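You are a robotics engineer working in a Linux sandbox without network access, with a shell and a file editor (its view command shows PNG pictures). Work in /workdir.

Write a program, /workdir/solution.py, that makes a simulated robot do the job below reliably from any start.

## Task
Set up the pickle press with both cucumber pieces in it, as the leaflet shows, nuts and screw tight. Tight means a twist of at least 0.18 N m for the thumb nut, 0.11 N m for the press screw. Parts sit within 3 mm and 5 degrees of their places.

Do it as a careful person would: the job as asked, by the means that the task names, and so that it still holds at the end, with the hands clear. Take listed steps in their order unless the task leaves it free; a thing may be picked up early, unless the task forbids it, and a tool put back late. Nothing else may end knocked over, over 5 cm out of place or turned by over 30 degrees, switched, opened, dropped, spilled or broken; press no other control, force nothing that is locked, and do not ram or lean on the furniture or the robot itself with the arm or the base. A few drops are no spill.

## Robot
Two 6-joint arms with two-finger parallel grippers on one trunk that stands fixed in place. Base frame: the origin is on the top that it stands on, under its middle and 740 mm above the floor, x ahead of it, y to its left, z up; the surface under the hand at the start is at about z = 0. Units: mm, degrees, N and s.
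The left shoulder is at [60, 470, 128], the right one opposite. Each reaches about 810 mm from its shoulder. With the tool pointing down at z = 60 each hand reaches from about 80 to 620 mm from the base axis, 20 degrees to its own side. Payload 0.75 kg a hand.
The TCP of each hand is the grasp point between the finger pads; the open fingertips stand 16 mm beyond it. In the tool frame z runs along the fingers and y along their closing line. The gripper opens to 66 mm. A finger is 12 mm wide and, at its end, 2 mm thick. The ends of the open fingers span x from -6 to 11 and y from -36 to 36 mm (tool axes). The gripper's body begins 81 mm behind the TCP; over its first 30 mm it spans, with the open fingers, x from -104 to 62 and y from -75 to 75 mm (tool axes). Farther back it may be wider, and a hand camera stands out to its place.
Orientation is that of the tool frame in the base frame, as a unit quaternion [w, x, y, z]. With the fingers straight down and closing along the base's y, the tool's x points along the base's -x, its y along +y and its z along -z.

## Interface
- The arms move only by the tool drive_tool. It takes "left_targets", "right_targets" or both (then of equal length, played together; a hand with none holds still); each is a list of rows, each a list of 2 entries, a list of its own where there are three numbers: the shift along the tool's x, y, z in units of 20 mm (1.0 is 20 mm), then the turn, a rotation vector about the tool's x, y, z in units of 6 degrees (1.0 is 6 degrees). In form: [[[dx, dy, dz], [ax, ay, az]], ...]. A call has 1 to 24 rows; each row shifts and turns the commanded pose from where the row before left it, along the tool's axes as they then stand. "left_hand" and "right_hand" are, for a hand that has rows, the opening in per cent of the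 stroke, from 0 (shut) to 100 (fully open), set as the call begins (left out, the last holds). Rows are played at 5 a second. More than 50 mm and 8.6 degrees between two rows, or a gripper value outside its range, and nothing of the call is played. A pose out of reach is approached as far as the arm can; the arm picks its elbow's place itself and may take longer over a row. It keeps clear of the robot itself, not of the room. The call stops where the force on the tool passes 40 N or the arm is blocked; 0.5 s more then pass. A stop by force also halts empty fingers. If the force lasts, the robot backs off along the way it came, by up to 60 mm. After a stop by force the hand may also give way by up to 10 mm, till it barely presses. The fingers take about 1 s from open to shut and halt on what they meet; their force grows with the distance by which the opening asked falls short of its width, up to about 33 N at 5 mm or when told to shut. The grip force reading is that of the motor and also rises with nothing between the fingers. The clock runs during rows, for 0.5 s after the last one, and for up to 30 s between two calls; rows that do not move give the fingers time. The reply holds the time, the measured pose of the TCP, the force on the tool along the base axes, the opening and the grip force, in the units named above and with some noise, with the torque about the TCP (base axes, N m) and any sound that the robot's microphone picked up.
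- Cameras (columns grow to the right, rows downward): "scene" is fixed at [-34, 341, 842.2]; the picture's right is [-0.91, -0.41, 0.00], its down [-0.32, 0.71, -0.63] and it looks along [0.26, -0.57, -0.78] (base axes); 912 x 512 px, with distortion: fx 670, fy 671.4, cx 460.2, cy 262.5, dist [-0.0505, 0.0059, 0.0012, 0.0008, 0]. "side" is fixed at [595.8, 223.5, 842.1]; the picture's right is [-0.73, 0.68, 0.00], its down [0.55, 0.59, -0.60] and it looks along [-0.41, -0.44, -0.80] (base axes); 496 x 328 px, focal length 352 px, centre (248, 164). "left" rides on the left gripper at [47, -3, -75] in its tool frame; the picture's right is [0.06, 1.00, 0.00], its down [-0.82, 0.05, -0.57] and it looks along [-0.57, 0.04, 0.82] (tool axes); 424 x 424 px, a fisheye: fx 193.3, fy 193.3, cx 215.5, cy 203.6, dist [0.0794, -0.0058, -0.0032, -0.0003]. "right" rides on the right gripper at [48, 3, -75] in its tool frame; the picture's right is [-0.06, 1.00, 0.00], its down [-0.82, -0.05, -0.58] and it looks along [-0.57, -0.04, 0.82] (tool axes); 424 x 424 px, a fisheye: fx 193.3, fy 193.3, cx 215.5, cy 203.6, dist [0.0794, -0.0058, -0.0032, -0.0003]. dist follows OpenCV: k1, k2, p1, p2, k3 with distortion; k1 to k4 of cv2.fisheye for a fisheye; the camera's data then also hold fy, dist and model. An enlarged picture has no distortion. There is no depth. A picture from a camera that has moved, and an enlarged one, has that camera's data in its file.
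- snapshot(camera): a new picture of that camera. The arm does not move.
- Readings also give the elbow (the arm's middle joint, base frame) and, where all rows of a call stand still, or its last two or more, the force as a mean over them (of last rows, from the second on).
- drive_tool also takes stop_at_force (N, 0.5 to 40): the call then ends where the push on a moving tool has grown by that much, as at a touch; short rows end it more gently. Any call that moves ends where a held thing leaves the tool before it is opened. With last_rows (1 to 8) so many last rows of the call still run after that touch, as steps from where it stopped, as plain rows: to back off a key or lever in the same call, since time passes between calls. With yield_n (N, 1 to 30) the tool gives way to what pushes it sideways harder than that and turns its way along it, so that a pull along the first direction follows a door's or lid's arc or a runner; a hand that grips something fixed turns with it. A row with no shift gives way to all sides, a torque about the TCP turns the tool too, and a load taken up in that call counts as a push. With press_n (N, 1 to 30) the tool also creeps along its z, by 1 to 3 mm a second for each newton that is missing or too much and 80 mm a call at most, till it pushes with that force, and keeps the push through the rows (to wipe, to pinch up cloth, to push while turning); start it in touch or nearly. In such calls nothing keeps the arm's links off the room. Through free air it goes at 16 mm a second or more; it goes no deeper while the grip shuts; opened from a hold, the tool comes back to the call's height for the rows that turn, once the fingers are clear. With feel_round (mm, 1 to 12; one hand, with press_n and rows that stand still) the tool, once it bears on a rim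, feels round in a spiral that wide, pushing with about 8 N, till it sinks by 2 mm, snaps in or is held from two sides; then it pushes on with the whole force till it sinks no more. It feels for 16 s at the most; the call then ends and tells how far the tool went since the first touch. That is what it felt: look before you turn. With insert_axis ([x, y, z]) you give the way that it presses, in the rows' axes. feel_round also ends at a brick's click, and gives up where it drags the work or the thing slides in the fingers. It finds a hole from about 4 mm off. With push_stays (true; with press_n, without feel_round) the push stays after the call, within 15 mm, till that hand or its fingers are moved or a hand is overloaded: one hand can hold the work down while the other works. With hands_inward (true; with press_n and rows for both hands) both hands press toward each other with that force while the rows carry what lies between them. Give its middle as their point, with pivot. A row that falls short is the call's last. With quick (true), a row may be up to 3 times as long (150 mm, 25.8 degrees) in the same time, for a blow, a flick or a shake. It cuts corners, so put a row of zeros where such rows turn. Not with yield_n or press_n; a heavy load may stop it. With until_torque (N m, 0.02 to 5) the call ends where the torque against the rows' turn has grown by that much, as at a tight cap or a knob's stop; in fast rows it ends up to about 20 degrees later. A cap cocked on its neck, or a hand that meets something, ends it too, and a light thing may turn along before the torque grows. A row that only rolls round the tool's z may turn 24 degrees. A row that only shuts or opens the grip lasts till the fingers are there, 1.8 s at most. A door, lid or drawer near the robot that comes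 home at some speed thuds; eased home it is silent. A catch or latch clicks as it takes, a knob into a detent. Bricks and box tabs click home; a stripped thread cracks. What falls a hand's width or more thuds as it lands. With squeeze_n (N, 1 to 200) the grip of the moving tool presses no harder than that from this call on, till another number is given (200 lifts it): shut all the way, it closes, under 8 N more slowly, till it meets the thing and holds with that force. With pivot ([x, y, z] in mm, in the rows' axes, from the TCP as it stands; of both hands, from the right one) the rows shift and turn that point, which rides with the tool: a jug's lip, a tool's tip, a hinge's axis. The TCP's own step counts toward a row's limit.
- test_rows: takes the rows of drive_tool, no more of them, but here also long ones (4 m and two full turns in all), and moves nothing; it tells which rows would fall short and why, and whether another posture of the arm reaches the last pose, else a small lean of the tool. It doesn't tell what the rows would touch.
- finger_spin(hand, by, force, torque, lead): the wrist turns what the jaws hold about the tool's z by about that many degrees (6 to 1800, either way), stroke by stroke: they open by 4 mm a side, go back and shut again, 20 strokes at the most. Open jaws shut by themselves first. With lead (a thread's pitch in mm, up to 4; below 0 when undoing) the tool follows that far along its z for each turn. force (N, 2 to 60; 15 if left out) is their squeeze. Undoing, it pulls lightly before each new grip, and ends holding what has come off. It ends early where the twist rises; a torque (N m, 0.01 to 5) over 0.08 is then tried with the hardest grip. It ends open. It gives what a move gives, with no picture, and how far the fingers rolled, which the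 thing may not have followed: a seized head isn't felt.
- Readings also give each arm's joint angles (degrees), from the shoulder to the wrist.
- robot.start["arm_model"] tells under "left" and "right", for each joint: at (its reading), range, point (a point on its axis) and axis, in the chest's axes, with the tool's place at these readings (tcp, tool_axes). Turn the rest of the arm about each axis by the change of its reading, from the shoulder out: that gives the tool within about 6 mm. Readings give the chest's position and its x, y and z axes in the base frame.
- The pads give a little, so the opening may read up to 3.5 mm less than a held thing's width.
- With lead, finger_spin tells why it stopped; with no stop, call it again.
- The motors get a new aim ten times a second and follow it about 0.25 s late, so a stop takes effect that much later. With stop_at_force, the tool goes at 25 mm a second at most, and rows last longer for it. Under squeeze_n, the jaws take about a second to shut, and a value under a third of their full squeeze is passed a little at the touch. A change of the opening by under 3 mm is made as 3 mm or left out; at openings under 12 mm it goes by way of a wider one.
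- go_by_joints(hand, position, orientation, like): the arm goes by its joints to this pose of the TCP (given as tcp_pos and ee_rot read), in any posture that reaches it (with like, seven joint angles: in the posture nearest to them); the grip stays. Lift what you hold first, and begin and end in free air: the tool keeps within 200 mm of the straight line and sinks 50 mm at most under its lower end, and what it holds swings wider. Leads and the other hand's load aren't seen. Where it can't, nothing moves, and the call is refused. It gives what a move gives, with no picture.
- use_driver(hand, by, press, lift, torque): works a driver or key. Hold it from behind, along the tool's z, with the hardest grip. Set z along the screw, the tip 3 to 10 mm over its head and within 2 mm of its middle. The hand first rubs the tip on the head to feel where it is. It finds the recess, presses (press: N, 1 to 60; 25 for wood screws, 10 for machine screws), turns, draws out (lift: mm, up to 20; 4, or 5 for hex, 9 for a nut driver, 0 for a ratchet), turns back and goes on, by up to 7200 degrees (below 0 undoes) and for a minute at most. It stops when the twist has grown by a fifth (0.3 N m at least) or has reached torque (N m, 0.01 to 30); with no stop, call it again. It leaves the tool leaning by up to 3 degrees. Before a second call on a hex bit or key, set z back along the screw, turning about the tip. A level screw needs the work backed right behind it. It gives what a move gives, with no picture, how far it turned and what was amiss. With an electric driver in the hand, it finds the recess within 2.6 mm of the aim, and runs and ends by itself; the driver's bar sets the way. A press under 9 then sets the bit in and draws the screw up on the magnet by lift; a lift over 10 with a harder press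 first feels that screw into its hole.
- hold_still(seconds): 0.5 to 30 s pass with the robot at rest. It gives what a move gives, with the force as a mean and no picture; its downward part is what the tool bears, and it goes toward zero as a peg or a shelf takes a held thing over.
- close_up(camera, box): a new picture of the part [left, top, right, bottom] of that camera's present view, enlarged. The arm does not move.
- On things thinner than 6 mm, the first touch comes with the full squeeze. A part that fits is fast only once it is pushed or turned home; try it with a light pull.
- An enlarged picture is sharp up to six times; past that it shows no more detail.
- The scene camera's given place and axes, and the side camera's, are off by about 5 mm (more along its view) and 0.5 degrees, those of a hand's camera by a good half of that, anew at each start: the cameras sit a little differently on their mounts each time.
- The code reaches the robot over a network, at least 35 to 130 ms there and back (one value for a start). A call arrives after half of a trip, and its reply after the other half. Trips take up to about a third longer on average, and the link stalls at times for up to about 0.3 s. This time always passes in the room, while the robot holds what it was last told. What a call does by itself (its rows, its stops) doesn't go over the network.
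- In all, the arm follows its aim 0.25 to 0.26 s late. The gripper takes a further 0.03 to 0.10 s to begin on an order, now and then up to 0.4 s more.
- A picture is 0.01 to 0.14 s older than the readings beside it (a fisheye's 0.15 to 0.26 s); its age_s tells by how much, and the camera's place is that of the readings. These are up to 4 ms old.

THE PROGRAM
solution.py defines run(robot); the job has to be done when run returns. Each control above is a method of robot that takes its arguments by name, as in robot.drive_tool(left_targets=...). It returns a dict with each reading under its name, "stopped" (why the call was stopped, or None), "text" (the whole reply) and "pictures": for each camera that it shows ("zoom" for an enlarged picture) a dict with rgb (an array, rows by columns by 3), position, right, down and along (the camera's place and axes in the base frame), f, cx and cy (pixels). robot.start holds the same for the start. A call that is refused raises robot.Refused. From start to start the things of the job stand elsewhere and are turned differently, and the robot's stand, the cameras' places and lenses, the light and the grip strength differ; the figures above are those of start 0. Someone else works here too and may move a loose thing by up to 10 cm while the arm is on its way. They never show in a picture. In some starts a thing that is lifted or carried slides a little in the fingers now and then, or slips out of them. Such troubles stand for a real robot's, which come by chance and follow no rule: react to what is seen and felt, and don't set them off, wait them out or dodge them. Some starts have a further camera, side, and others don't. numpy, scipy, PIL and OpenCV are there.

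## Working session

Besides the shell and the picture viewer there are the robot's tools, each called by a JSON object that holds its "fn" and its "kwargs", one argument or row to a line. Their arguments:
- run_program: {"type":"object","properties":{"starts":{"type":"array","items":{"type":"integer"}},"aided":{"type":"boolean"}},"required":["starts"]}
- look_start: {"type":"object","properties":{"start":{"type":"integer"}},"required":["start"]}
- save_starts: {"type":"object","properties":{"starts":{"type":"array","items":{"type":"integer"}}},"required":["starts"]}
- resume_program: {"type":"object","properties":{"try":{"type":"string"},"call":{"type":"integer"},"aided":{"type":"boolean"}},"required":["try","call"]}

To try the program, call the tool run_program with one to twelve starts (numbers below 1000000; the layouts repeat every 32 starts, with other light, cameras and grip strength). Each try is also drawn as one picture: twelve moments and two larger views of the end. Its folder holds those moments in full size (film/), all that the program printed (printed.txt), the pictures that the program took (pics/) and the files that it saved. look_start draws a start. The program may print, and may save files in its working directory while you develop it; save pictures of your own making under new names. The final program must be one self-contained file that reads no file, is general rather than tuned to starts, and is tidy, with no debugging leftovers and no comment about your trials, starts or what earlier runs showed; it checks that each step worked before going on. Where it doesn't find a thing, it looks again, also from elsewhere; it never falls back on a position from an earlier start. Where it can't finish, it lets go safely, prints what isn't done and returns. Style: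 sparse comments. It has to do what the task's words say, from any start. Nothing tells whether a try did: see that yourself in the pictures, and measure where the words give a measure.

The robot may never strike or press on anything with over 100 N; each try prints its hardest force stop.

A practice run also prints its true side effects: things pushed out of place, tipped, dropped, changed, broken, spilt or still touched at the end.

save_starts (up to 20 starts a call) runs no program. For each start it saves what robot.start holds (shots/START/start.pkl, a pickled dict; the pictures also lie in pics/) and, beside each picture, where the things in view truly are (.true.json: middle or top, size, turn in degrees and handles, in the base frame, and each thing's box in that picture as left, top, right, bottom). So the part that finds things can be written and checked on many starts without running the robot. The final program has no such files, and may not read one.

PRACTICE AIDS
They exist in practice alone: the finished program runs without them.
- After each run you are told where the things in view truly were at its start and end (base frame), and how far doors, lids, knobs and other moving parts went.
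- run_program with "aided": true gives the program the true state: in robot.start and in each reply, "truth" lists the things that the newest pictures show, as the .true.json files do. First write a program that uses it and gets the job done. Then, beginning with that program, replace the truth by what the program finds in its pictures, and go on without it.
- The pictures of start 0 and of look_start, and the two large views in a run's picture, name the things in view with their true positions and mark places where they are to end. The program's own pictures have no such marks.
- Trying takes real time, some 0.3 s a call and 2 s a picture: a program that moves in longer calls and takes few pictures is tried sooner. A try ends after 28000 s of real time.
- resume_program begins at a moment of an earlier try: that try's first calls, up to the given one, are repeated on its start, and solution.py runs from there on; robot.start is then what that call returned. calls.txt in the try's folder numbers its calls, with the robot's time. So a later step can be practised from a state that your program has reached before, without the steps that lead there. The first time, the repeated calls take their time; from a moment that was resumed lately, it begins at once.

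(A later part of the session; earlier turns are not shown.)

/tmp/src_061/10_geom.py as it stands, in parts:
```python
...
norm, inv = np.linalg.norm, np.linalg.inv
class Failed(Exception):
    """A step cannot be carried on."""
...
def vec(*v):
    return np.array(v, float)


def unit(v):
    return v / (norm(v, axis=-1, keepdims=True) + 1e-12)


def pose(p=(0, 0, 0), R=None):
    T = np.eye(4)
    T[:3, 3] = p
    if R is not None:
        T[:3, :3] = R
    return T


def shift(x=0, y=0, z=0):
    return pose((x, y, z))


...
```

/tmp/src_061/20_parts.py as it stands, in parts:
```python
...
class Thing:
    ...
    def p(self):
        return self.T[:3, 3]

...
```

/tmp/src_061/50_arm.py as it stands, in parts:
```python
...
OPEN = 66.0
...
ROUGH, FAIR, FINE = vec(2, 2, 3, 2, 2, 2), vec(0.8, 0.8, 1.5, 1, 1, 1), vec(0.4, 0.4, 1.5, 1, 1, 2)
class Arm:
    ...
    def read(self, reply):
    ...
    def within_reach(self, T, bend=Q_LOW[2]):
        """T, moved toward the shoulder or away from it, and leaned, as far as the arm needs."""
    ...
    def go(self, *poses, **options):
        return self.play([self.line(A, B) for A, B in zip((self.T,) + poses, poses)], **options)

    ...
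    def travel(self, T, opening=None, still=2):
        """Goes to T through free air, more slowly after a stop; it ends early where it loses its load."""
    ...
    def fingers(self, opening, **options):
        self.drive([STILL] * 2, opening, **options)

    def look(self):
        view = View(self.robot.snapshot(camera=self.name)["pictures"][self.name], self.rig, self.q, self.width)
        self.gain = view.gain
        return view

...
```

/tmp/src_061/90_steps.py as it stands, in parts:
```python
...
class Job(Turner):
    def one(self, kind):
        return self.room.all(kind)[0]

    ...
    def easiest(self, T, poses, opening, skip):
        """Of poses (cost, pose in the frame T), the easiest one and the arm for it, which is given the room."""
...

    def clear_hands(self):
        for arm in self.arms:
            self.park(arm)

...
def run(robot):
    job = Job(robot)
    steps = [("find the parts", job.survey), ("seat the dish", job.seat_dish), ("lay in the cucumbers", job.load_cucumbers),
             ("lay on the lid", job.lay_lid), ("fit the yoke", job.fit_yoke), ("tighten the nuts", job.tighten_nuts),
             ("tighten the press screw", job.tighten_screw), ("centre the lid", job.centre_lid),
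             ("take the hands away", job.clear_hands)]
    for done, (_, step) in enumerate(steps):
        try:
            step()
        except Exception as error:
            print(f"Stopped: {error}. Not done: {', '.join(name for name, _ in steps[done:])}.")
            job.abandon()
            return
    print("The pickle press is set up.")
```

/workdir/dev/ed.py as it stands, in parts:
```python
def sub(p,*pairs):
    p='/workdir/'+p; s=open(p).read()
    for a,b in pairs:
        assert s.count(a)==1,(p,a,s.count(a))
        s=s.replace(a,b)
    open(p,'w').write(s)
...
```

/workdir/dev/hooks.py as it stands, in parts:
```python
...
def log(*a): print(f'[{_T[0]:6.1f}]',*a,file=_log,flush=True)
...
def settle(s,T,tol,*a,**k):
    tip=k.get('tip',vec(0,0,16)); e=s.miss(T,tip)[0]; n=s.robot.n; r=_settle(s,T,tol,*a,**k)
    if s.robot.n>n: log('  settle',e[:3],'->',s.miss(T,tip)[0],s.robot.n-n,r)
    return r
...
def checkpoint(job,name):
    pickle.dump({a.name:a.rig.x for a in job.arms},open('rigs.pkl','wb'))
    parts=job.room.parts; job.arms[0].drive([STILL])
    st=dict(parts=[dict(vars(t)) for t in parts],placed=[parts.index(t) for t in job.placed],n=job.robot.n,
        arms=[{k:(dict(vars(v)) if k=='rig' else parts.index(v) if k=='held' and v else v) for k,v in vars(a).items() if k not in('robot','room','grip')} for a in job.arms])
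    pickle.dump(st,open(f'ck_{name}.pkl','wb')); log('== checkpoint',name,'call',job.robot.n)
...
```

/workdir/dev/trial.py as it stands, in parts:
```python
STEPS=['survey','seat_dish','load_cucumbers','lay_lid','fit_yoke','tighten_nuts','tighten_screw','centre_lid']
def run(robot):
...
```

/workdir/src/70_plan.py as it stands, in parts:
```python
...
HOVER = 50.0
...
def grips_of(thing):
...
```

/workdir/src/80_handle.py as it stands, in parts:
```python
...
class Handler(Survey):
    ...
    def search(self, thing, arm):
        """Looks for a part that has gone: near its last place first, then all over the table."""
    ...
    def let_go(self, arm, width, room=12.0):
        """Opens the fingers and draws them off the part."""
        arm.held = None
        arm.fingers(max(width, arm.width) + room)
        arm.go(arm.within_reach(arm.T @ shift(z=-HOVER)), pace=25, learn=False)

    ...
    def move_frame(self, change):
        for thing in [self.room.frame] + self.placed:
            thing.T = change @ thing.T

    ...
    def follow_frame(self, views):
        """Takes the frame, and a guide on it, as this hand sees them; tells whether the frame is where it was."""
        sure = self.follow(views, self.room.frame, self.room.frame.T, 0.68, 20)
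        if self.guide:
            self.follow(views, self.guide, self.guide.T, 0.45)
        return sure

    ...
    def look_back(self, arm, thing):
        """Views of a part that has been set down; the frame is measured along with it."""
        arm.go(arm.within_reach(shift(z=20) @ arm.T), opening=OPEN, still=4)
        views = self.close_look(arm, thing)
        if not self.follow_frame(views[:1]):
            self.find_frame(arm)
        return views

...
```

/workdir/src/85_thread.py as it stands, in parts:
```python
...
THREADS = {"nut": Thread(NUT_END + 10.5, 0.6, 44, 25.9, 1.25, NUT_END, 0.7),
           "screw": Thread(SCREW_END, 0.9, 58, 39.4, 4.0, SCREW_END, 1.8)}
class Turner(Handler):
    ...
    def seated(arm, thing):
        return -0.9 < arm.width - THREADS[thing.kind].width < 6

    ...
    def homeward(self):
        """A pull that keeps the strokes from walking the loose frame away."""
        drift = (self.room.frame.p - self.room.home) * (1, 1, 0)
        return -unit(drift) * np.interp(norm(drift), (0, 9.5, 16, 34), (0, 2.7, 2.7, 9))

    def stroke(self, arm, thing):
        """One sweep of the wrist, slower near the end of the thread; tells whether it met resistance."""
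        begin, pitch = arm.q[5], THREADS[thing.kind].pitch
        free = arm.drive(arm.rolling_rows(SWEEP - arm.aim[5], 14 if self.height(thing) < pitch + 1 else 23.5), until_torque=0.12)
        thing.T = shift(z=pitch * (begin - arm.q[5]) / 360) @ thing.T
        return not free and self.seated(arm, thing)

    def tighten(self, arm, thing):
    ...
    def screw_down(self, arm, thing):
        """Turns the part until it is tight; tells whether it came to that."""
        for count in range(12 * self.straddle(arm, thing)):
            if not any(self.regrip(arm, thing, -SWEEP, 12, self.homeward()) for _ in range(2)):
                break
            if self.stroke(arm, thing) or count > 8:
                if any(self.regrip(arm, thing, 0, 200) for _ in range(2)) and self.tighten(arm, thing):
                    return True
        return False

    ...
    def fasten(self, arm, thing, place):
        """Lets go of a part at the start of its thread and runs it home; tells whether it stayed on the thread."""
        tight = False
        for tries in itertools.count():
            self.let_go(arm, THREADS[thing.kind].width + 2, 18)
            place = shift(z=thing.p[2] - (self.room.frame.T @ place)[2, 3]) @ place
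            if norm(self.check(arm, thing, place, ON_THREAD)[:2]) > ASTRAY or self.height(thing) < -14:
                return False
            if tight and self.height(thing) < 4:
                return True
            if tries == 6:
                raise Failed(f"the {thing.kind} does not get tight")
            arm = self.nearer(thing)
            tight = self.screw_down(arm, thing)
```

View /tmp/a.png

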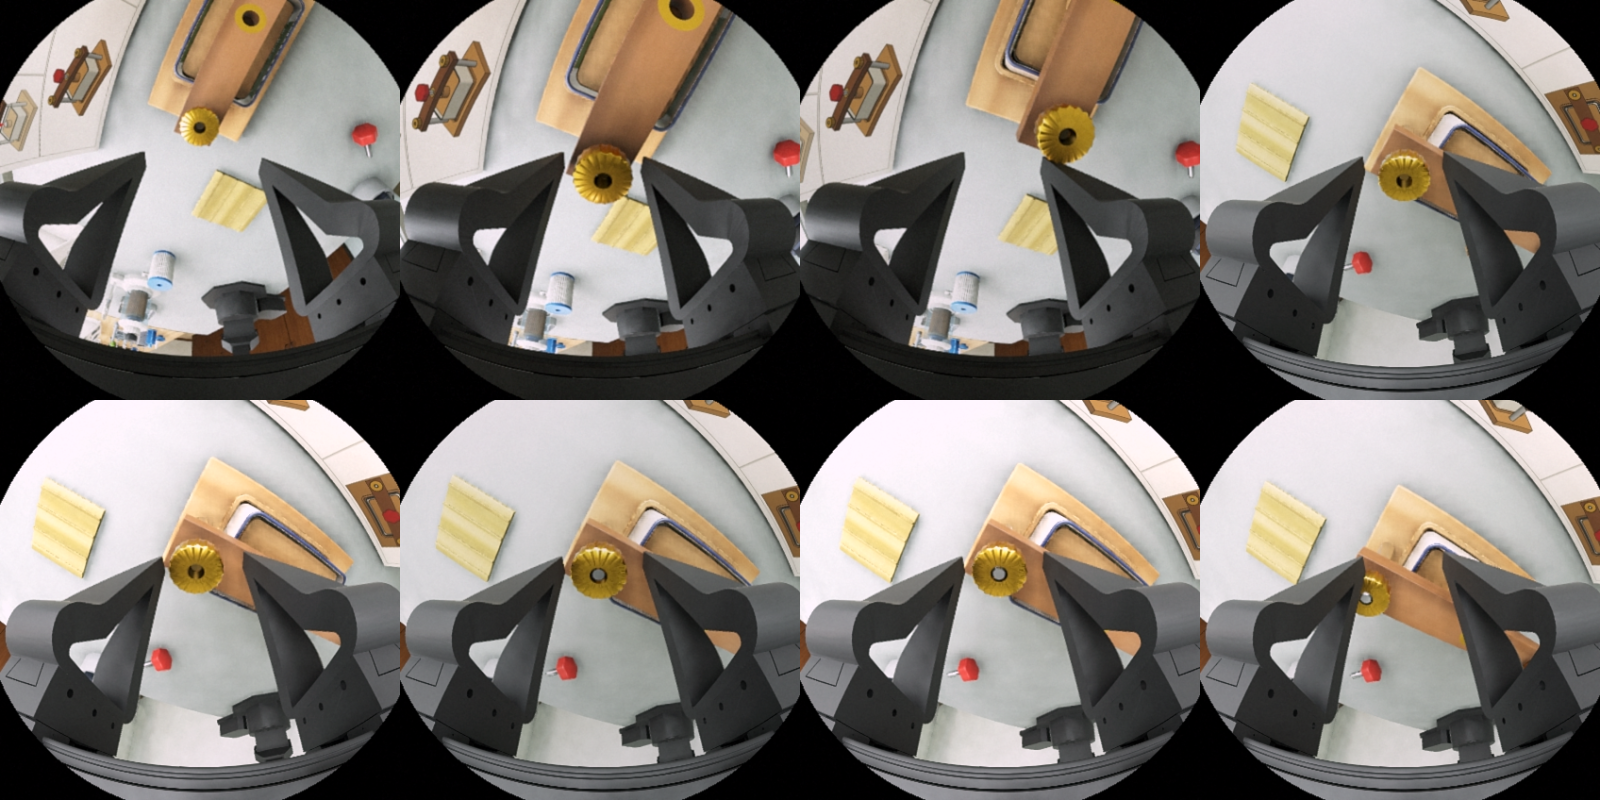

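```bash
cd /workdir; python3 - <<'E'
import glob,re
import numpy as np
tot=0;bad=[];runs=0
for f in sorted(glob.glob('runs/04[6-9]*/log.txt')+glob.glob('runs/0[56]*/log.txt')):
    L=open(f).read().splitlines(); runs+=any('stroke' in l for l in L)
    for i,l in enumerate(L):
        m=re.search(r'stroke (\w+) \[([^\]]*)\] q5 (\S+) M \S+ w (\S+)',l)
        if not m: continue
        tot+=1; w=float(m.group(4)); p=np.array(m.group(2).split(),float)
        if not(25<w<31.9 or 38.5<w<45.4):
            prev=[x for x in L[:i] if re.search(r'refit #\d+ True (nut|screw)',x)][-1]
            nxt=next((x for x in L[i:] if re.search(r'refit #\d+ True (nut|screw)',x)),None)
            g=lambda x:np.array(re.search(r'(nut|screw) \[([^\]]*)\]',x).group(2).split(),float)
            print(f.split('/')[1],l[:8],re.search('nut|screw',prev).group(0),p.round(),'q5',m.group(3),'w',w,'jump',(g(nxt)-g(prev)).round()[:2] if nxt else None)
print(runs,tot)
E
cat dev/drift.py; git -C /workdir log --oneline 2>/dev/null | head -3; ls /tmp | grep src_
```

```text
046_start115 [ 610.9] nut [351.  23. 133.] q5 83 w 24.6 jump [ 3. -1.]
049_start131 [ 714.4] nut [358.  22. 139.] q5 -5 w 0.0 jump [26. 19.]
051_start136 [ 550.2] nut [341.   9. 144.] q5 -41 w 0.0 jump [10.  9.]
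053_start100020 [ 585.1] nut [391.  23. 125.] q5 161 w 24.6 jump [4. 8.]
059_start148 [ 679.6] nut [410.  26. 131.] q5 -31 w 0.0 jump [17. 25.]
059_start158 [ 938.1] screw [ 387. -127.  146.] q5 -95 w 37.7 jump [-0.  1.]
061_start113 [ 349.3] nut [ 358. -215.  134.] q5 -90 w 0.7 jump [-6.  9.]
061_start131 [ 617.9] nut [337.  20. 141.] q5 -38 w 0.0 jump [12.  5.]
061_start148 [ 666.0] nut [389.  43. 124.] q5 -146 w 25.0 jump [-4.  1.]
064_start164 [ 550.8] nut [389.  21. 127.] q5 13 w 24.5 jump [-11. -29.]
064_start164 [ 603.1] nut [402.  -9. 143.] q5 -84 w 0.3 jump [-3.  3.]
064_start164 [ 706.1] nut [383.   7. 130.] q5 -39 w 17.1 jump [-33.  10.]
064_start173 [ 588.0] nut [371.   7. 144.] q5 -33 w 0.0 jump [9. 0.]
94 1819
import re,glob,numpy as np,sys
out=[]
for f in sorted(glob.glob('/workdir/runs/0[4-9]*/log.txt')):
    s=open(f).read()
    if 'checkpoint survey' not in s or 'checkpoint tighten_screw' not in s: continue
    F=[(np.array(list(map(float,a.split()))),float(b)) for a,b in re.findall(r'True frame \[([^\]]*)\] h(\S+)',s)]
    d=[np.linalg.norm((p-F[0][0])[:2]) for p,h in F]
    out.append((d[-1],max(d),(F[-1][1]-F[0][1]+90)%180-90,f.split('/')[3]))
out.sort(reverse=True); print(len(out),np.percentile([o[0] for o in out],[50,75,90,95]).round(1))
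for o in out[:12]: print(np.round(o[:3],1),o[3])
src_034
src_035
src_039
src_061
src_before_lid
```

```bash
cd /workdir; cat > /tmp/e4.py <<'E'
from ed import *
sub('src/85_thread.py',
('return -unit(drift) * np.interp(norm(drift), (0, 9.5, 16, 34), (0, 2.7, 2.7, 9))','return -unit(drift) * np.interp(norm(drift), (0, 9.5), (0, 2.7))'),
('        return not free and self.seated(arm, thing)\n','        return not free\n'),
('''            if self.stroke(arm, thing) or count > 8:
                if any(''','''            resisted = self.stroke(arm, thing)
            if not self.seated(arm, thing):
                break
            if resisted or count > 8:
                if any('''),
('            self.let_go(arm, THREADS[thing.kind].width + 2, 18)\n            place','            self.let_go(arm, 0, 20)\n            place'),
('if tries == 6:','if tries == 8:'))
sub('src/90_steps.py',
('''    def clear_hands(self):
''','''    def slide_back(self):
        """The strokes may have walked the press away; then a hand takes it by the yoke and slides it home."""
        yoke = self.one("yoke")
        for tries in itertools.count():
            way = pose((self.room.home - self.room.frame.p) * (1, 1, 0))
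            if norm(way[:2, 3]) < 30:
                return
            if tries == 3:
                raise Failed("the press stays out of its place")
            arm, G = self.easiest(yoke.T, [(grip.cost, grip.G) for grip in grips_of(yoke)], 56, [yoke])
            arm.travel(arm.within_reach(yoke.T @ G @ shift(z=-HOVER - 15)), OPEN, still=4)
            self.follow_frame([arm.look()])
            if arm.go(yoke.T @ G, pace=15, opening=56):
                arm.settle(yoke.T @ G, ROUGH, 3)
                arm.fingers(0, squeeze_n=200)
                arm.go(way @ arm.T, pace=6, learn=False)
                self.move_frame(way)
            self.let_go(arm, 0, 20)
            self.look_back(arm, yoke)

    def clear_hands(self):
'''),
('''             ("take the hands away", job.clear_hands)]''','''             ("slide the press home", job.slide_back), ("take the hands away", job.clear_hands)]'''))
E
PYTHONPATH=dev python3 /tmp/e4.py; sed -i "s/'tighten_screw','centre_lid'\]/'tighten_screw','centre_lid','slide_back']/" dev/hooks.py; grep -n "^STEPS" dev/hooks.py dev/trial.py
cat > dev/x.py <<'E'
# pretends at the end that the frame's home is elsewhere
for name in STEPS:
    if name == 'slide_back':
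        a = np.radians(90 + robot.n % 5 * 45); old = job.room.home
        job.room.home = old + (job.room.frame.p - old) * .5 + 44 * vec(np.cos(a), np.sin(a), 0)
        log('== home', job.room.home, 'frame', job.room.frame.p, 'was', old)
    getattr(job, name)(); checkpoint(job, name)
job.clear_hands()
E
python3 dev/build.py x
```

```text
dev/trial.py:1:STEPS=['survey','seat_dish','load_cucumbers','lay_lid','fit_yoke','tighten_nuts','tighten_screw','centre_lid']
2065 lines
```

{"fn": "run_program", "kwargs": {
  "starts": [164,148,146,150,131,136,173,115,160,171,161,169]
}}

```text
start 164: the program ran to its end; ended at 800 s after 512 calls; force stops 0; side effects: none; picture: runs/065_start164/film.png
truly, at the start (base frame, mm): enamel dish middle [419.0, 180.0, 25.0], turned -105.0 degrees; cucumber piece middle [124.0, 195.0, 15.0], turned -19.0 degrees; cucumber piece middle [140.0, 22.0, 15.0], turned 1.0 degrees; drop lid middle [406.0, -305.0, 15.0], turned 77.0 degrees; yoke bar middle [169.0, -270.0, 8.0], turned -91.0 degrees; thumb nut middle [288.0, -329.0, 8.0], turned 16.0 degrees; thumb nut middle [226.0, -117.0, 8.0], turned -148.0 degrees; press screw middle [129.0, -75.0, 21.0], turned 155.0 degrees; screw stand middle [300.0, -248.0, 11.0], turned -90.0 degrees; bamboo board middle [275.0, 145.0, 5.0], turned -90.0 degrees; press frame middle [395.0, -70.0, 62.0], turned -90.0 degrees; leaflet middle [614.0, -70.0, 133.0], turned -90.0 degrees; new cartridge middle [335.0, 350.0, 38.0], turned 90.0 degrees
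truly, at the end (base frame, mm): enamel dish middle [393.0, -59.0, 47.0], turned -88.0 degrees; cucumber piece middle [417.0, -52.0, 41.0], turned -87.0 degrees; cucumber piece middle [369.0, -62.0, 41.0], turned 92.0 degrees; drop lid middle [394.0, -59.0, 71.0], turned 93.0 degrees; yoke bar middle [395.0, -59.0, 100.0], turned -87.0 degrees; thumb nut middle [390.0, 30.0, 116.0], turned 97.0 degrees; thumb nut middle [398.0, -150.0, 116.0], turned -172.0 degrees; press screw middle [395.0, -59.0, 117.0], turned -36.0 degrees; lock knob middle [355.0, 520.0, 159.0], turned -90.0 degrees; filter housing middle [355.0, 520.0, 87.0], turned 90.0 degrees; new cartridge middle [335.0, 350.0, 38.0], turned 90.0 degrees; stained cartridge middle [355.0, 520.0, 70.0], turned 90.0 degrees; screw stand middle [300.0, -248.0, 11.0], turned -90.0 degrees; bamboo board middle [275.0, 145.0, 5.0], turned -90.0 degrees; leaflet middle [613.0, 550.0, 133.0], turned -90.0 degrees; steel tray middle [335.0, 710.0, 14.0], turned -90.0 degrees

start 148: the program ran to its end; ended at 992 s after 628 calls; force stops 0; side effects: none; picture: runs/065_start148/film.png
truly, at the start (base frame, mm): enamel dish middle [437.0, 248.0, 25.0], turned -13.0 degrees; cucumber piece middle [187.0, 299.0, 15.0], turned 11.0 degrees; cucumber piece middle [119.0, 61.0, 15.0], turned -92.0 degrees; drop lid middle [422.0, -343.0, 15.0], turned -3.0 degrees; yoke bar middle [277.0, -32.0, 8.0], turned -82.0 degrees; thumb nut middle [198.0, -341.0, 8.0], turned -155.0 degrees; thumb nut middle [151.0, -251.0, 8.0], turned 76.0 degrees; press screw middle [148.0, -46.0, 21.0], turned 166.0 degrees; press frame middle [395.0, -70.0, 62.0], turned -90.0 degrees; screw stand middle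 [300.0, -248.0, 11.0], turned -90.0 degrees; bamboo board middle [252.0, 168.0, 5.0], turned -52.0 degrees; leaflet middle [602.0, -59.0, 133.0], turned -89.0 degrees; new cartridge middle [335.0, 350.0, 38.0], turned 90.0 degrees
truly, at the end (base frame, mm): enamel dish middle [392.0, -56.0, 47.0], turned -89.0 degrees; cucumber piece middle [416.0, -46.0, 41.0], turned -89.0 degrees; cucumber piece middle [372.0, -53.0, 41.0], turned -89.0 degrees; drop lid middle [392.0, -56.0, 71.0], turned 91.0 degrees; yoke bar middle [392.0, -56.0, 100.0], turned -89.0 degrees; thumb nut middle [394.0, -145.0, 116.0], turned -173.0 degrees; thumb nut middle [391.0, 35.0, 116.0], turned 9.0 degrees; press screw middle [392.0, -56.0, 117.0], turned 75.0 degrees; lock knob middle [355.0, 520.0, 159.0], turned -90.0 degrees; filter housing middle [355.0, 520.0, 87.0], turned 90.0 degrees; new cartridge middle [335.0, 350.0, 38.0], turned 90.0 degrees; stained cartridge middle [355.0, 520.0, 70.0], turned 90.0 degrees; screw stand middle [300.0, -248.0, 11.0], turned -90.0 degrees; bamboo board middle [252.0, 168.0, 5.0], turned -52.0 degrees; leaflet middle [614.0, 550.0, 133.0], turned -90.0 degrees; steel tray middle [335.0, 710.0, 14.0], turned -90.0 degrees

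start 146: the program ran to its end; ended at 799 s after 491 calls; force stops 0; side effects: none; picture: runs/065_start146/film.png
truly, at the start (base frame, mm): enamel dish middle [418.0, 191.0, 25.0], turned -99.0 degrees; cucumber piece middle [105.0, -57.0, 15.0], turned -82.0 degrees; cucumber piece middle [281.0, 178.0, 21.0], turned -104.0 degrees; drop lid middle [411.0, -386.0, 15.0], turned -121.0 degrees; yoke bar middle [282.0, -23.0, 8.0], turned -94.0 degrees; thumb nut middle [242.0, -184.0, 8.0], turned 24.0 degrees; thumb nut middle [274.0, -354.0, 8.0], turned -163.0 degrees; press screw middle [177.0, -244.0, 21.0], turned -92.0 degrees; bamboo board middle [251.0, 185.0, 5.0], turned -104.0 degrees; press frame middle [395.0, -70.0, 62.0], turned -90.0 degrees; screw stand middle [300.0, -248.0, 11.0], turned -90.0 degrees; new cartridge middle [335.0, 350.0, 38.0], turned 90.0 degrees; leaflet middle [589.0, -37.0, 133.0], turned -89.0 degrees; lock knob middle [355.0, 520.0, 159.0], turned -90.0 degrees; sealing collar middle [355.0, 520.0, 116.0], turned -90.0 degrees; filter housing middle [355.0, 520.0, 87.0], turned 90.0 degrees
truly, at the end (base frame, mm): enamel dish middle [392.0, -65.0, 47.0], turned -88.0 degrees; cucumber piece middle [416.0, -64.0, 41.0], turned -88.0 degrees; cucumber piece middle [368.0, -63.0, 41.0], turned -88.0 degrees; drop lid middle [392.0, -65.0, 71.0], turned -88.0 degrees; yoke bar middle [393.0, -64.0, 100.0], turned -88.0 degrees; thumb nut middle [390.0, 26.0, 116.0], turned 26.0 degrees; thumb nut middle [396.0, -154.0, 116.0], turned -169.0 degrees; press screw middle [393.0, -64.0, 117.0], turned -58.0 degrees; lock knob middle [355.0, 520.0, 159.0], turned -90.0 degrees; sealing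 collar middle [355.0, 520.0, 116.0], turned -90.0 degrees; filter housing middle [355.0, 520.0, 87.0], turned 90.0 degrees; new cartridge middle [335.0, 350.0, 38.0], turned 90.0 degrees; stained cartridge middle [355.0, 520.0, 70.0], turned 90.0 degrees; screw stand middle [300.0, -248.0, 11.0], turned -90.0 degrees; bamboo board middle [251.0, 185.0, 5.0], turned -104.0 degrees; leaflet middle [613.0, 550.0, 133.0], turned -90.0 degrees

start 150: the program ran to its end; ended at 804 s after 497 calls; force stops 0; side effects: none; picture: runs/065_start150/film.png
truly, at the start (base frame, mm): enamel dish middle [416.0, 164.0, 25.0], turned 85.0 degrees; cucumber piece middle [144.0, 121.0, 15.0], turned -66.0 degrees; cucumber piece middle [243.0, -49.0, 15.0], turned -50.0 degrees; drop lid middle [282.0, -460.0, 15.0], turned 91.0 degrees; yoke bar middle [246.0, -317.0, 8.0], turned 180.0 degrees; thumb nut middle [447.0, -326.0, 8.0], turned -62.0 degrees; thumb nut middle [190.0, -244.0, 8.0], turned -156.0 degrees; press screw middle [403.0, -243.0, 21.0], turned 73.0 degrees; lock knob middle [355.0, 520.0, 159.0], turned -90.0 degrees; filter housing middle [355.0, 520.0, 87.0], turned 90.0 degrees; stained cartridge middle [355.0, 520.0, 70.0], turned 90.0 degrees; new cartridge middle [335.0, 350.0, 38.0], turned 90.0 degrees; screw stand middle [300.0, -248.0, 11.0], turned -90.0 degrees; leaflet middle [614.0, 550.0, 133.0], turned -90.0 degrees; leaflet middle [592.0, -160.0, 133.0], turned -91.0 degrees; press frame middle [395.0, -70.0, 62.0], turned -90.0 degrees
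truly, at the end (base frame, mm): enamel dish middle [394.0, -60.0, 47.0], turned 96.0 degrees; cucumber piece middle [373.0, -63.0, 41.0], turned -85.0 degrees; cucumber piece middle [418.0, -54.0, 41.0], turned -84.0 degrees; drop lid middle [395.0, -60.0, 71.0], turned 96.0 degrees; yoke bar middle [394.0, -60.0, 100.0], turned -84.0 degrees; thumb nut middle [384.0, 29.0, 116.0], turned -64.0 degrees; thumb nut middle [404.0, -150.0, 116.0], turned 102.0 degrees; press screw middle [394.0, -60.0, 117.0], turned 173.0 degrees; lock knob middle [355.0, 520.0, 159.0], turned -90.0 degrees; filter housing middle [355.0, 520.0, 87.0], turned 90.0 degrees; new cartridge middle [335.0, 350.0, 38.0], turned 90.0 degrees; stained cartridge middle [355.0, 520.0, 70.0], turned 90.0 degrees; screw stand middle [300.0, -248.0, 11.0], turned -90.0 degrees; bamboo board middle [275.0, 145.0, 5.0], turned -90.0 degrees; leaflet middle [614.0, 550.0, 133.0], turned -90.0 degrees; leaflet middle [592.0, -160.0, 133.0], turned -91.0 degrees

start 131: the program ran to its end; ended at 919 s after 587 calls; force stops 0; side effects: none; picture: runs/065_start131/film.png
truly, at the start (base frame, mm): enamel dish middle [447.0, 219.0, 25.0], turned 10.0 degrees; cucumber piece middle [245.0, 263.0, 15.0], turned -2.0 degrees; cucumber piece middle [350.0, 109.0, 15.0], turned 171.0 degrees; drop lid middle [298.0, -360.0, 15.0], turned 17.0 degrees; yoke bar middle [235.0, -72.0, 8.0], turned -90.0 degrees; thumb nut middle [133.0, -34.0, 8.0], turned 127.0 degrees; thumb nut middle [103.0, -342.0, 8.0], turned 59.0 degrees; press screw middle [128.0, -222.0, 21.0], turned 118.0 degrees; press frame middle [345.0, -70.0, 62.0], turned -90.0 degrees; screw stand middle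 [250.0, -248.0, 11.0], turned -90.0 degrees; bamboo board middle [225.0, 145.0, 5.0], turned -90.0 degrees; leaflet middle [552.0, -112.0, 133.0], turned -90.0 degrees; new cartridge middle [285.0, 350.0, 38.0], turned 90.0 degrees; filter housing middle [305.0, 520.0, 87.0], turned 90.0 degrees; stained cartridge middle [305.0, 520.0, 70.0], turned 90.0 degrees
truly, at the end (base frame, mm): enamel dish middle [350.0, -79.0, 47.0], turned -94.0 degrees; cucumber piece middle [330.0, -74.0, 41.0], turned -95.0 degrees; cucumber piece middle [375.0, -76.0, 41.0], turned -94.0 degrees; drop lid middle [351.0, -78.0, 71.0], turned 86.0 degrees; yoke bar middle [350.0, -79.0, 100.0], turned -94.0 degrees; thumb nut middle [344.0, -168.0, 116.0], turned 58.0 degrees; thumb nut middle [356.0, 12.0, 116.0], turned 22.0 degrees; press screw middle [350.0, -79.0, 117.0], turned -176.0 degrees; filter housing middle [305.0, 520.0, 87.0], turned 90.0 degrees; stained cartridge middle [305.0, 520.0, 70.0], turned 90.0 degrees; new cartridge middle [285.0, 350.0, 38.0], turned 90.0 degrees; screw stand middle [250.0, -248.0, 11.0], turned -90.0 degrees; leaflet middle [564.0, 550.0, 133.0], turned -90.0 degrees; bamboo board middle [225.0, 145.0, 5.0], turned -90.0 degrees; press frame middle [350.0, -78.0, 62.0], turned -94.0 degrees; leaflet middle [552.0, -112.0, 133.0], turned -90.0 degrees

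start 136: the program ran to its end; ended at 690 s after 439 calls; force stops 0; side effects: none; picture: runs/065_start136/film.png
truly, at the start (base frame, mm): enamel dish middle [368.0, 158.0, 25.0], turned -91.0 degrees; cucumber piece middle [146.0, -24.0, 15.0], turned -86.0 degrees; cucumber piece middle [120.0, 158.0, 21.0], turned 94.0 degrees; drop lid middle [428.0, -347.0, 15.0], turned -34.0 degrees; yoke bar middle [97.0, -253.0, 8.0], turned 75.0 degrees; thumb nut middle [329.0, -390.0, 8.0], turned -5.0 degrees; thumb nut middle [204.0, -138.0, 8.0], turned 122.0 degrees; press screw middle [228.0, -25.0, 21.0], turned -110.0 degrees; screw stand middle [250.0, -248.0, 11.0], turned -90.0 degrees; press frame middle [345.0, -70.0, 62.0], turned -90.0 degrees; leaflet middle [555.0, -54.0, 133.0], turned -90.0 degrees; bamboo board middle [124.0, 114.0, 5.0], turned -82.0 degrees; new cartridge middle [285.0, 350.0, 38.0], turned 90.0 degrees; lock knob middle [305.0, 520.0, 159.0], turned -90.0 degrees
truly, at the end (base frame, mm): enamel dish middle [343.0, -69.0, 47.0], turned -90.0 degrees; cucumber piece middle [318.0, -66.0, 41.0], turned -90.0 degrees; cucumber piece middle [366.0, -59.0, 41.0], turned 90.0 degrees; drop lid middle [343.0, -69.0, 71.0], turned -89.0 degrees; yoke bar middle [344.0, -68.0, 100.0], turned 91.0 degrees; thumb nut middle [344.0, -158.0, 116.0], turned -31.0 degrees; thumb nut middle [343.0, 22.0, 116.0], turned 101.0 degrees; press screw middle [344.0, -68.0, 117.0], turned -43.0 degrees; lock knob middle [305.0, 520.0, 159.0], turned -90.0 degrees; filter housing middle [305.0, 520.0, 87.0], turned 90.0 degrees; stained cartridge middle [305.0, 520.0, 70.0], turned 90.0 degrees; new cartridge middle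 [285.0, 350.0, 38.0], turned 90.0 degrees; screw stand middle [250.0, -248.0, 11.0], turned -90.0 degrees; leaflet middle [564.0, 550.0, 133.0], turned -90.0 degrees; press frame middle [344.0, -68.0, 62.0], turned -90.0 degrees; bamboo board middle [124.0, 114.0, 5.0], turned -82.0 degrees

start 173: the program ran to its end; ended at 780 s after 493 calls; force stops 0; side effects: none; picture: runs/065_start173/film.png
truly, at the start (base frame, mm): enamel dish middle [367.0, 150.0, 25.0], turned -87.0 degrees; cucumber piece middle [110.0, 96.0, 15.0], turned 110.0 degrees; cucumber piece middle [248.0, 257.0, 15.0], turned 126.0 degrees; drop lid middle [374.0, -315.0, 15.0], turned 179.0 degrees; yoke bar middle [153.0, -124.0, 8.0], turned 141.0 degrees; thumb nut middle [219.0, -305.0, 8.0], turned 84.0 degrees; thumb nut middle [337.0, -224.0, 8.0], turned -135.0 degrees; press screw middle [251.0, -441.0, 21.0], turned 138.0 degrees; press frame middle [345.0, -70.0, 62.0], turned -90.0 degrees; bamboo board middle [225.0, 145.0, 5.0], turned -90.0 degrees; new cartridge middle [285.0, 350.0, 38.0], turned 90.0 degrees; screw stand middle [250.0, -248.0, 11.0], turned -90.0 degrees; leaflet middle [554.0, -37.0, 133.0], turned -93.0 degrees; lock knob middle [305.0, 520.0, 159.0], turned -90.0 degrees; sealing collar middle [305.0, 520.0, 116.0], turned -90.0 degrees; filter housing middle [305.0, 520.0, 87.0], turned 90.0 degrees
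truly, at the end (base frame, mm): enamel dish middle [348.0, -66.0, 47.0], turned -89.0 degrees; cucumber piece middle [324.0, -64.0, 41.0], turned 91.0 degrees; cucumber piece middle [370.0, -61.0, 41.0], turned 91.0 degrees; drop lid middle [348.0, -65.0, 71.0], turned -88.0 degrees; yoke bar middle [348.0, -66.0, 100.0], turned 92.0 degrees; thumb nut middle [350.0, -156.0, 116.0], turned 27.0 degrees; thumb nut middle [345.0, 24.0, 116.0], turned -156.0 degrees; press screw middle [348.0, -66.0, 117.0], turned -67.0 degrees; lock knob middle [305.0, 520.0, 159.0], turned -90.0 degrees; filter housing middle [305.0, 520.0, 87.0], turned 90.0 degrees; stained cartridge middle [305.0, 520.0, 70.0], turned 90.0 degrees; new cartridge middle [285.0, 350.0, 38.0], turned 90.0 degrees; screw stand middle [250.0, -248.0, 11.0], turned -90.0 degrees; leaflet middle [564.0, 550.0, 133.0], turned -90.0 degrees; bamboo board middle [225.0, 145.0, 5.0], turned -90.0 degrees; steel tray middle [285.0, 710.0, 14.0], turned -90.0 degrees

start 115: the program ran to its end; ended at 788 s after 481 calls; force stops 0; side effects: none; picture: runs/065_start115/film.png
truly, at the start (base frame, mm): enamel dish middle [425.0, 179.0, 25.0], turned -28.0 degrees; cucumber piece middle [145.0, -124.0, 15.0], turned 110.0 degrees; cucumber piece middle [105.0, 152.0, 21.0], turned 119.0 degrees; drop lid middle [385.0, -280.0, 15.0], turned 96.0 degrees; yoke bar middle [229.0, -59.0, 8.0], turned -99.0 degrees; thumb nut middle [131.0, -331.0, 8.0], turned -131.0 degrees; thumb nut middle [259.0, -361.0, 8.0], turned 80.0 degrees; press screw middle [228.0, -273.0, 16.0], turned 178.0 degrees; screw stand middle [287.0, -246.0, 11.0], turned -63.0 degrees; press frame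 middle [345.0, -70.0, 62.0], turned -90.0 degrees; leaflet middle [563.0, -120.0, 133.0], turned -88.0 degrees; bamboo board middle [149.0, 138.0, 5.0], turned -58.0 degrees; new cartridge middle [285.0, 350.0, 38.0], turned 90.0 degrees; sealing collar middle [305.0, 520.0, 116.0], turned -90.0 degrees; filter housing middle [305.0, 520.0, 87.0], turned 90.0 degrees; stained cartridge middle [305.0, 520.0, 70.0], turned 90.0 degrees
truly, at the end (base frame, mm): enamel dish middle [348.0, -67.0, 47.0], turned -91.0 degrees; cucumber piece middle [370.0, -68.0, 41.0], turned 89.0 degrees; cucumber piece middle [325.0, -67.0, 41.0], turned -91.0 degrees; drop lid middle [347.0, -67.0, 71.0], turned 90.0 degrees; yoke bar middle [349.0, -68.0, 100.0], turned -91.0 degrees; thumb nut middle [349.0, 22.0, 116.0], turned -99.0 degrees; thumb nut middle [347.0, -158.0, 116.0], turned 71.0 degrees; press screw middle [349.0, -68.0, 117.0], turned -81.0 degrees; filter housing middle [305.0, 520.0, 87.0], turned 90.0 degrees; new cartridge middle [285.0, 350.0, 38.0], turned 90.0 degrees; screw stand middle [287.0, -246.0, 11.0], turned -63.0 degrees; leaflet middle [564.0, 550.0, 133.0], turned -90.0 degrees; leaflet middle [563.0, -120.0, 133.0], turned -88.0 degrees; press frame middle [348.0, -68.0, 62.0], turned -91.0 degrees; bamboo board middle [149.0, 138.0, 5.0], turned -59.0 degrees

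start 160: the program ran to its end; ended at 805 s after 498 calls; force stops 0; side effects: none; picture: runs/065_start160/film.png
truly, at the start (base frame, mm): enamel dish middle [412.0, 57.0, 25.0], turned 92.0 degrees; cucumber piece middle [198.0, -187.0, 15.0], turned -81.0 degrees; cucumber piece middle [219.0, -11.0, 21.0], turned -105.0 degrees; drop lid middle [370.0, -448.0, 15.0], turned 161.0 degrees; yoke bar middle [269.0, -195.0, 8.0], turned -83.0 degrees; thumb nut middle [164.0, -303.0, 8.0], turned -12.0 degrees; thumb nut middle [148.0, -366.0, 8.0], turned 79.0 degrees; press screw middle [388.0, -335.0, 21.0], turned -5.0 degrees; lock knob middle [355.0, 420.0, 159.0], turned -90.0 degrees; filter housing middle [355.0, 420.0, 87.0], turned 90.0 degrees; stained cartridge middle [355.0, 420.0, 70.0], turned 90.0 degrees; leaflet middle [614.0, 450.0, 133.0], turned -90.0 degrees; screw stand middle [300.0, -348.0, 11.0], turned -90.0 degrees; steel tray middle [335.0, 610.0, 14.0], turned -90.0 degrees; new cartridge middle [335.0, 250.0, 38.0], turned 90.0 degrees; press frame middle [395.0, -170.0, 62.0], turned -90.0 degrees
truly, at the end (base frame, mm): enamel dish middle [382.0, -167.0, 47.0], turned 91.0 degrees; cucumber piece middle [407.0, -167.0, 41.0], turned -89.0 degrees; cucumber piece middle [359.0, -167.0, 41.0], turned -89.0 degrees; drop lid middle [382.0, -168.0, 71.0], turned -89.0 degrees; yoke bar middle [383.0, -167.0, 100.0], turned -90.0 degrees; thumb nut middle [384.0, -257.0, 116.0], turned -54.0 degrees; thumb nut middle [382.0, -77.0, 116.0], turned 77.0 degrees; press screw middle [383.0, -167.0, 117.0], turned -54.0 degrees; lock knob middle [355.0, 420.0, 159.0], turned -90.0 degrees; filter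 housing middle [355.0, 420.0, 87.0], turned 90.0 degrees; stained cartridge middle [355.0, 420.0, 70.0], turned 90.0 degrees; screw stand middle [300.0, -348.0, 11.0], turned -90.0 degrees; new cartridge middle [335.0, 250.0, 38.0], turned 90.0 degrees; press frame middle [383.0, -167.0, 62.0], turned -89.0 degrees; leaflet middle [614.0, 450.0, 133.0], turned -90.0 degrees; leaflet middle [582.0, -160.0, 133.0], turned -92.0 degrees

start 171: the program ran to its end; ended at 853 s after 536 calls; force stops 0; side effects: none; picture: runs/065_start171/film.png
truly, at the start (base frame, mm): enamel dish middle [425.0, 82.0, 25.0], turned 32.0 degrees; cucumber piece middle [182.0, 195.0, 15.0], turned -25.0 degrees; cucumber piece middle [170.0, -117.0, 15.0], turned -89.0 degrees; drop lid middle [413.0, -368.0, 15.0], turned 155.0 degrees; yoke bar middle [137.0, -241.0, 8.0], turned -163.0 degrees; thumb nut middle [203.0, -351.0, 8.0], turned -143.0 degrees; thumb nut middle [480.0, -472.0, 8.0], turned -111.0 degrees; press screw middle [272.0, -124.0, 21.0], turned 42.0 degrees; lock knob middle [355.0, 420.0, 159.0], turned -90.0 degrees; filter housing middle [355.0, 420.0, 87.0], turned 90.0 degrees; stained cartridge middle [355.0, 420.0, 70.0], turned 90.0 degrees; leaflet middle [614.0, 450.0, 133.0], turned -90.0 degrees; screw stand middle [300.0, -348.0, 11.0], turned -90.0 degrees; steel tray middle [335.0, 610.0, 14.0], turned -90.0 degrees; new cartridge middle [335.0, 250.0, 38.0], turned 90.0 degrees; press frame middle [395.0, -170.0, 62.0], turned -90.0 degrees
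truly, at the end (base frame, mm): enamel dish middle [388.0, -170.0, 47.0], turned 91.0 degrees; cucumber piece middle [364.0, -172.0, 41.0], turned -89.0 degrees; cucumber piece middle [412.0, -171.0, 41.0], turned -89.0 degrees; drop lid middle [388.0, -170.0, 71.0], turned 91.0 degrees; yoke bar middle [389.0, -170.0, 100.0], turned -89.0 degrees; thumb nut middle [387.0, -81.0, 116.0], turned -159.0 degrees; thumb nut middle [390.0, -261.0, 116.0], turned -66.0 degrees; press screw middle [389.0, -170.0, 117.0], turned -179.0 degrees; lock knob middle [355.0, 420.0, 159.0], turned -90.0 degrees; filter housing middle [355.0, 420.0, 87.0], turned 90.0 degrees; stained cartridge middle [355.0, 420.0, 70.0], turned 90.0 degrees; screw stand middle [300.0, -348.0, 11.0], turned -90.0 degrees; new cartridge middle [335.0, 250.0, 38.0], turned 90.0 degrees; press frame middle [388.0, -171.0, 62.0], turned -89.0 degrees; steel tray middle [335.0, 610.0, 14.0], turned -90.0 degrees; leaflet middle [614.0, 450.0, 133.0], turned -90.0 degrees

start 161: the program ran to its end; ended at 792 s after 466 calls; force stops 0; side effects: none; picture: runs/065_start161/film.png
truly, at the start (base frame, mm): enamel dish middle [323.0, 177.0, 25.0], turned -119.0 degrees; cucumber piece middle [42.0, 169.0, 18.0], turned -164.0 degrees; cucumber piece middle [152.0, 192.0, 22.0], turned -39.0 degrees; drop lid middle [340.0, -340.0, 15.0], turned -84.0 degrees; yoke bar middle [126.0, 14.0, 8.0], turned 65.0 degrees; thumb nut middle [158.0, -370.0, 8.0], turned -143.0 degrees; thumb nut middle [13.0, -309.0, 8.0], turned -44.0 degrees; press screw middle [79.0, -168.0, 21.0], turned -45.0 degrees; new cartridge middle [235.0, 350.0, 38.0], turned 90.0 degrees; leaflet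 middle [517.0, -62.0, 133.0], turned -91.0 degrees; lock knob middle [255.0, 520.0, 159.0], turned -117.0 degrees; screw stand middle [200.0, -248.0, 11.0], turned -90.0 degrees; bamboo board middle [133.0, 215.0, 5.0], turned -53.0 degrees; leaflet middle [514.0, 550.0, 133.0], turned -90.0 degrees; filter housing middle [256.0, 521.0, 87.0], turned 107.0 degrees; press frame middle [295.0, -70.0, 62.0], turned -90.0 degrees
truly, at the end (base frame, mm): enamel dish middle [296.0, -71.0, 47.0], turned -90.0 degrees; cucumber piece middle [272.0, -70.0, 41.0], turned -90.0 degrees; cucumber piece middle [319.0, -74.0, 41.0], turned -91.0 degrees; drop lid middle [297.0, -71.0, 71.0], turned -91.0 degrees; yoke bar middle [297.0, -70.0, 100.0], turned 89.0 degrees; thumb nut middle [297.0, 19.0, 116.0], turned -105.0 degrees; thumb nut middle [294.0, -161.0, 116.0], turned -54.0 degrees; press screw middle [297.0, -70.0, 117.0], turned -152.0 degrees; lock knob middle [255.0, 520.0, 159.0], turned -117.0 degrees; filter housing middle [256.0, 521.0, 87.0], turned 107.0 degrees; stained cartridge middle [255.0, 520.0, 70.0], turned 90.0 degrees; new cartridge middle [235.0, 350.0, 38.0], turned 90.0 degrees; screw stand middle [200.0, -248.0, 11.0], turned -90.0 degrees; leaflet middle [514.0, 550.0, 133.0], turned -90.0 degrees; bamboo board middle [133.0, 215.0, 5.0], turned -53.0 degrees; press frame middle [296.0, -71.0, 62.0], turned -91.0 degrees

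start 169: the program ran to its end; ended at 772 s after 468 calls; force stops 0; side effects: none; picture: runs/065_start169/film.png
truly, at the start (base frame, mm): enamel dish middle [368.0, 42.0, 25.0], turned 5.0 degrees; cucumber piece middle [183.0, -177.0, 15.0], turned -28.0 degrees; cucumber piece middle [175.0, 8.0, 21.0], turned -82.0 degrees; drop lid middle [396.0, -464.0, 15.0], turned -34.0 degrees; yoke bar middle [178.0, 172.0, 8.0], turned -1.0 degrees; thumb nut middle [231.0, -278.0, 8.0], turned 147.0 degrees; thumb nut middle [122.0, -315.0, 8.0], turned -8.0 degrees; press screw middle [239.0, -438.0, 21.0], turned 15.0 degrees; new cartridge middle [285.0, 250.0, 38.0], turned 90.0 degrees; leaflet middle [563.0, -172.0, 133.0], turned -89.0 degrees; press frame middle [345.0, -170.0, 62.0], turned -90.0 degrees; screw stand middle [250.0, -348.0, 11.0], turned -90.0 degrees; bamboo board middle [144.0, 4.0, 5.0], turned -82.0 degrees; lock knob middle [305.0, 420.0, 159.0], turned -90.0 degrees; sealing collar middle [305.0, 420.0, 116.0], turned -90.0 degrees; filter housing middle [305.0, 420.0, 87.0], turned 90.0 degrees
truly, at the end (base frame, mm): enamel dish middle [340.0, -166.0, 47.0], turned 91.0 degrees; cucumber piece middle [363.0, -165.0, 41.0], turned -90.0 degrees; cucumber piece middle [316.0, -165.0, 41.0], turned -89.0 degrees; drop lid middle [340.0, -167.0, 71.0], turned 90.0 degrees; yoke bar middle [339.0, -168.0, 100.0], turned -89.0 degrees; thumb nut middle [339.0, -257.0, 116.0], turned 102.0 degrees; thumb nut middle [338.0, -77.0, 116.0], turned -27.0 degrees; press screw middle [339.0, -168.0, 117.0], turned -154.0 degrees; lock knob middle [305.0, 420.0, 159.0], turned -90.0 degrees; filter housing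 middle [305.0, 420.0, 87.0], turned 90.0 degrees; screw stand middle [250.0, -348.0, 11.0], turned -90.0 degrees; new cartridge middle [285.0, 250.0, 38.0], turned 90.0 degrees; leaflet middle [564.0, 450.0, 133.0], turned -90.0 degrees; press frame middle [339.0, -167.0, 62.0], turned -89.0 degrees; steel tray middle [285.0, 610.0, 14.0], turned -90.0 degrees; leaflet middle [563.0, -172.0, 133.0], turned -89.0 degrees
```

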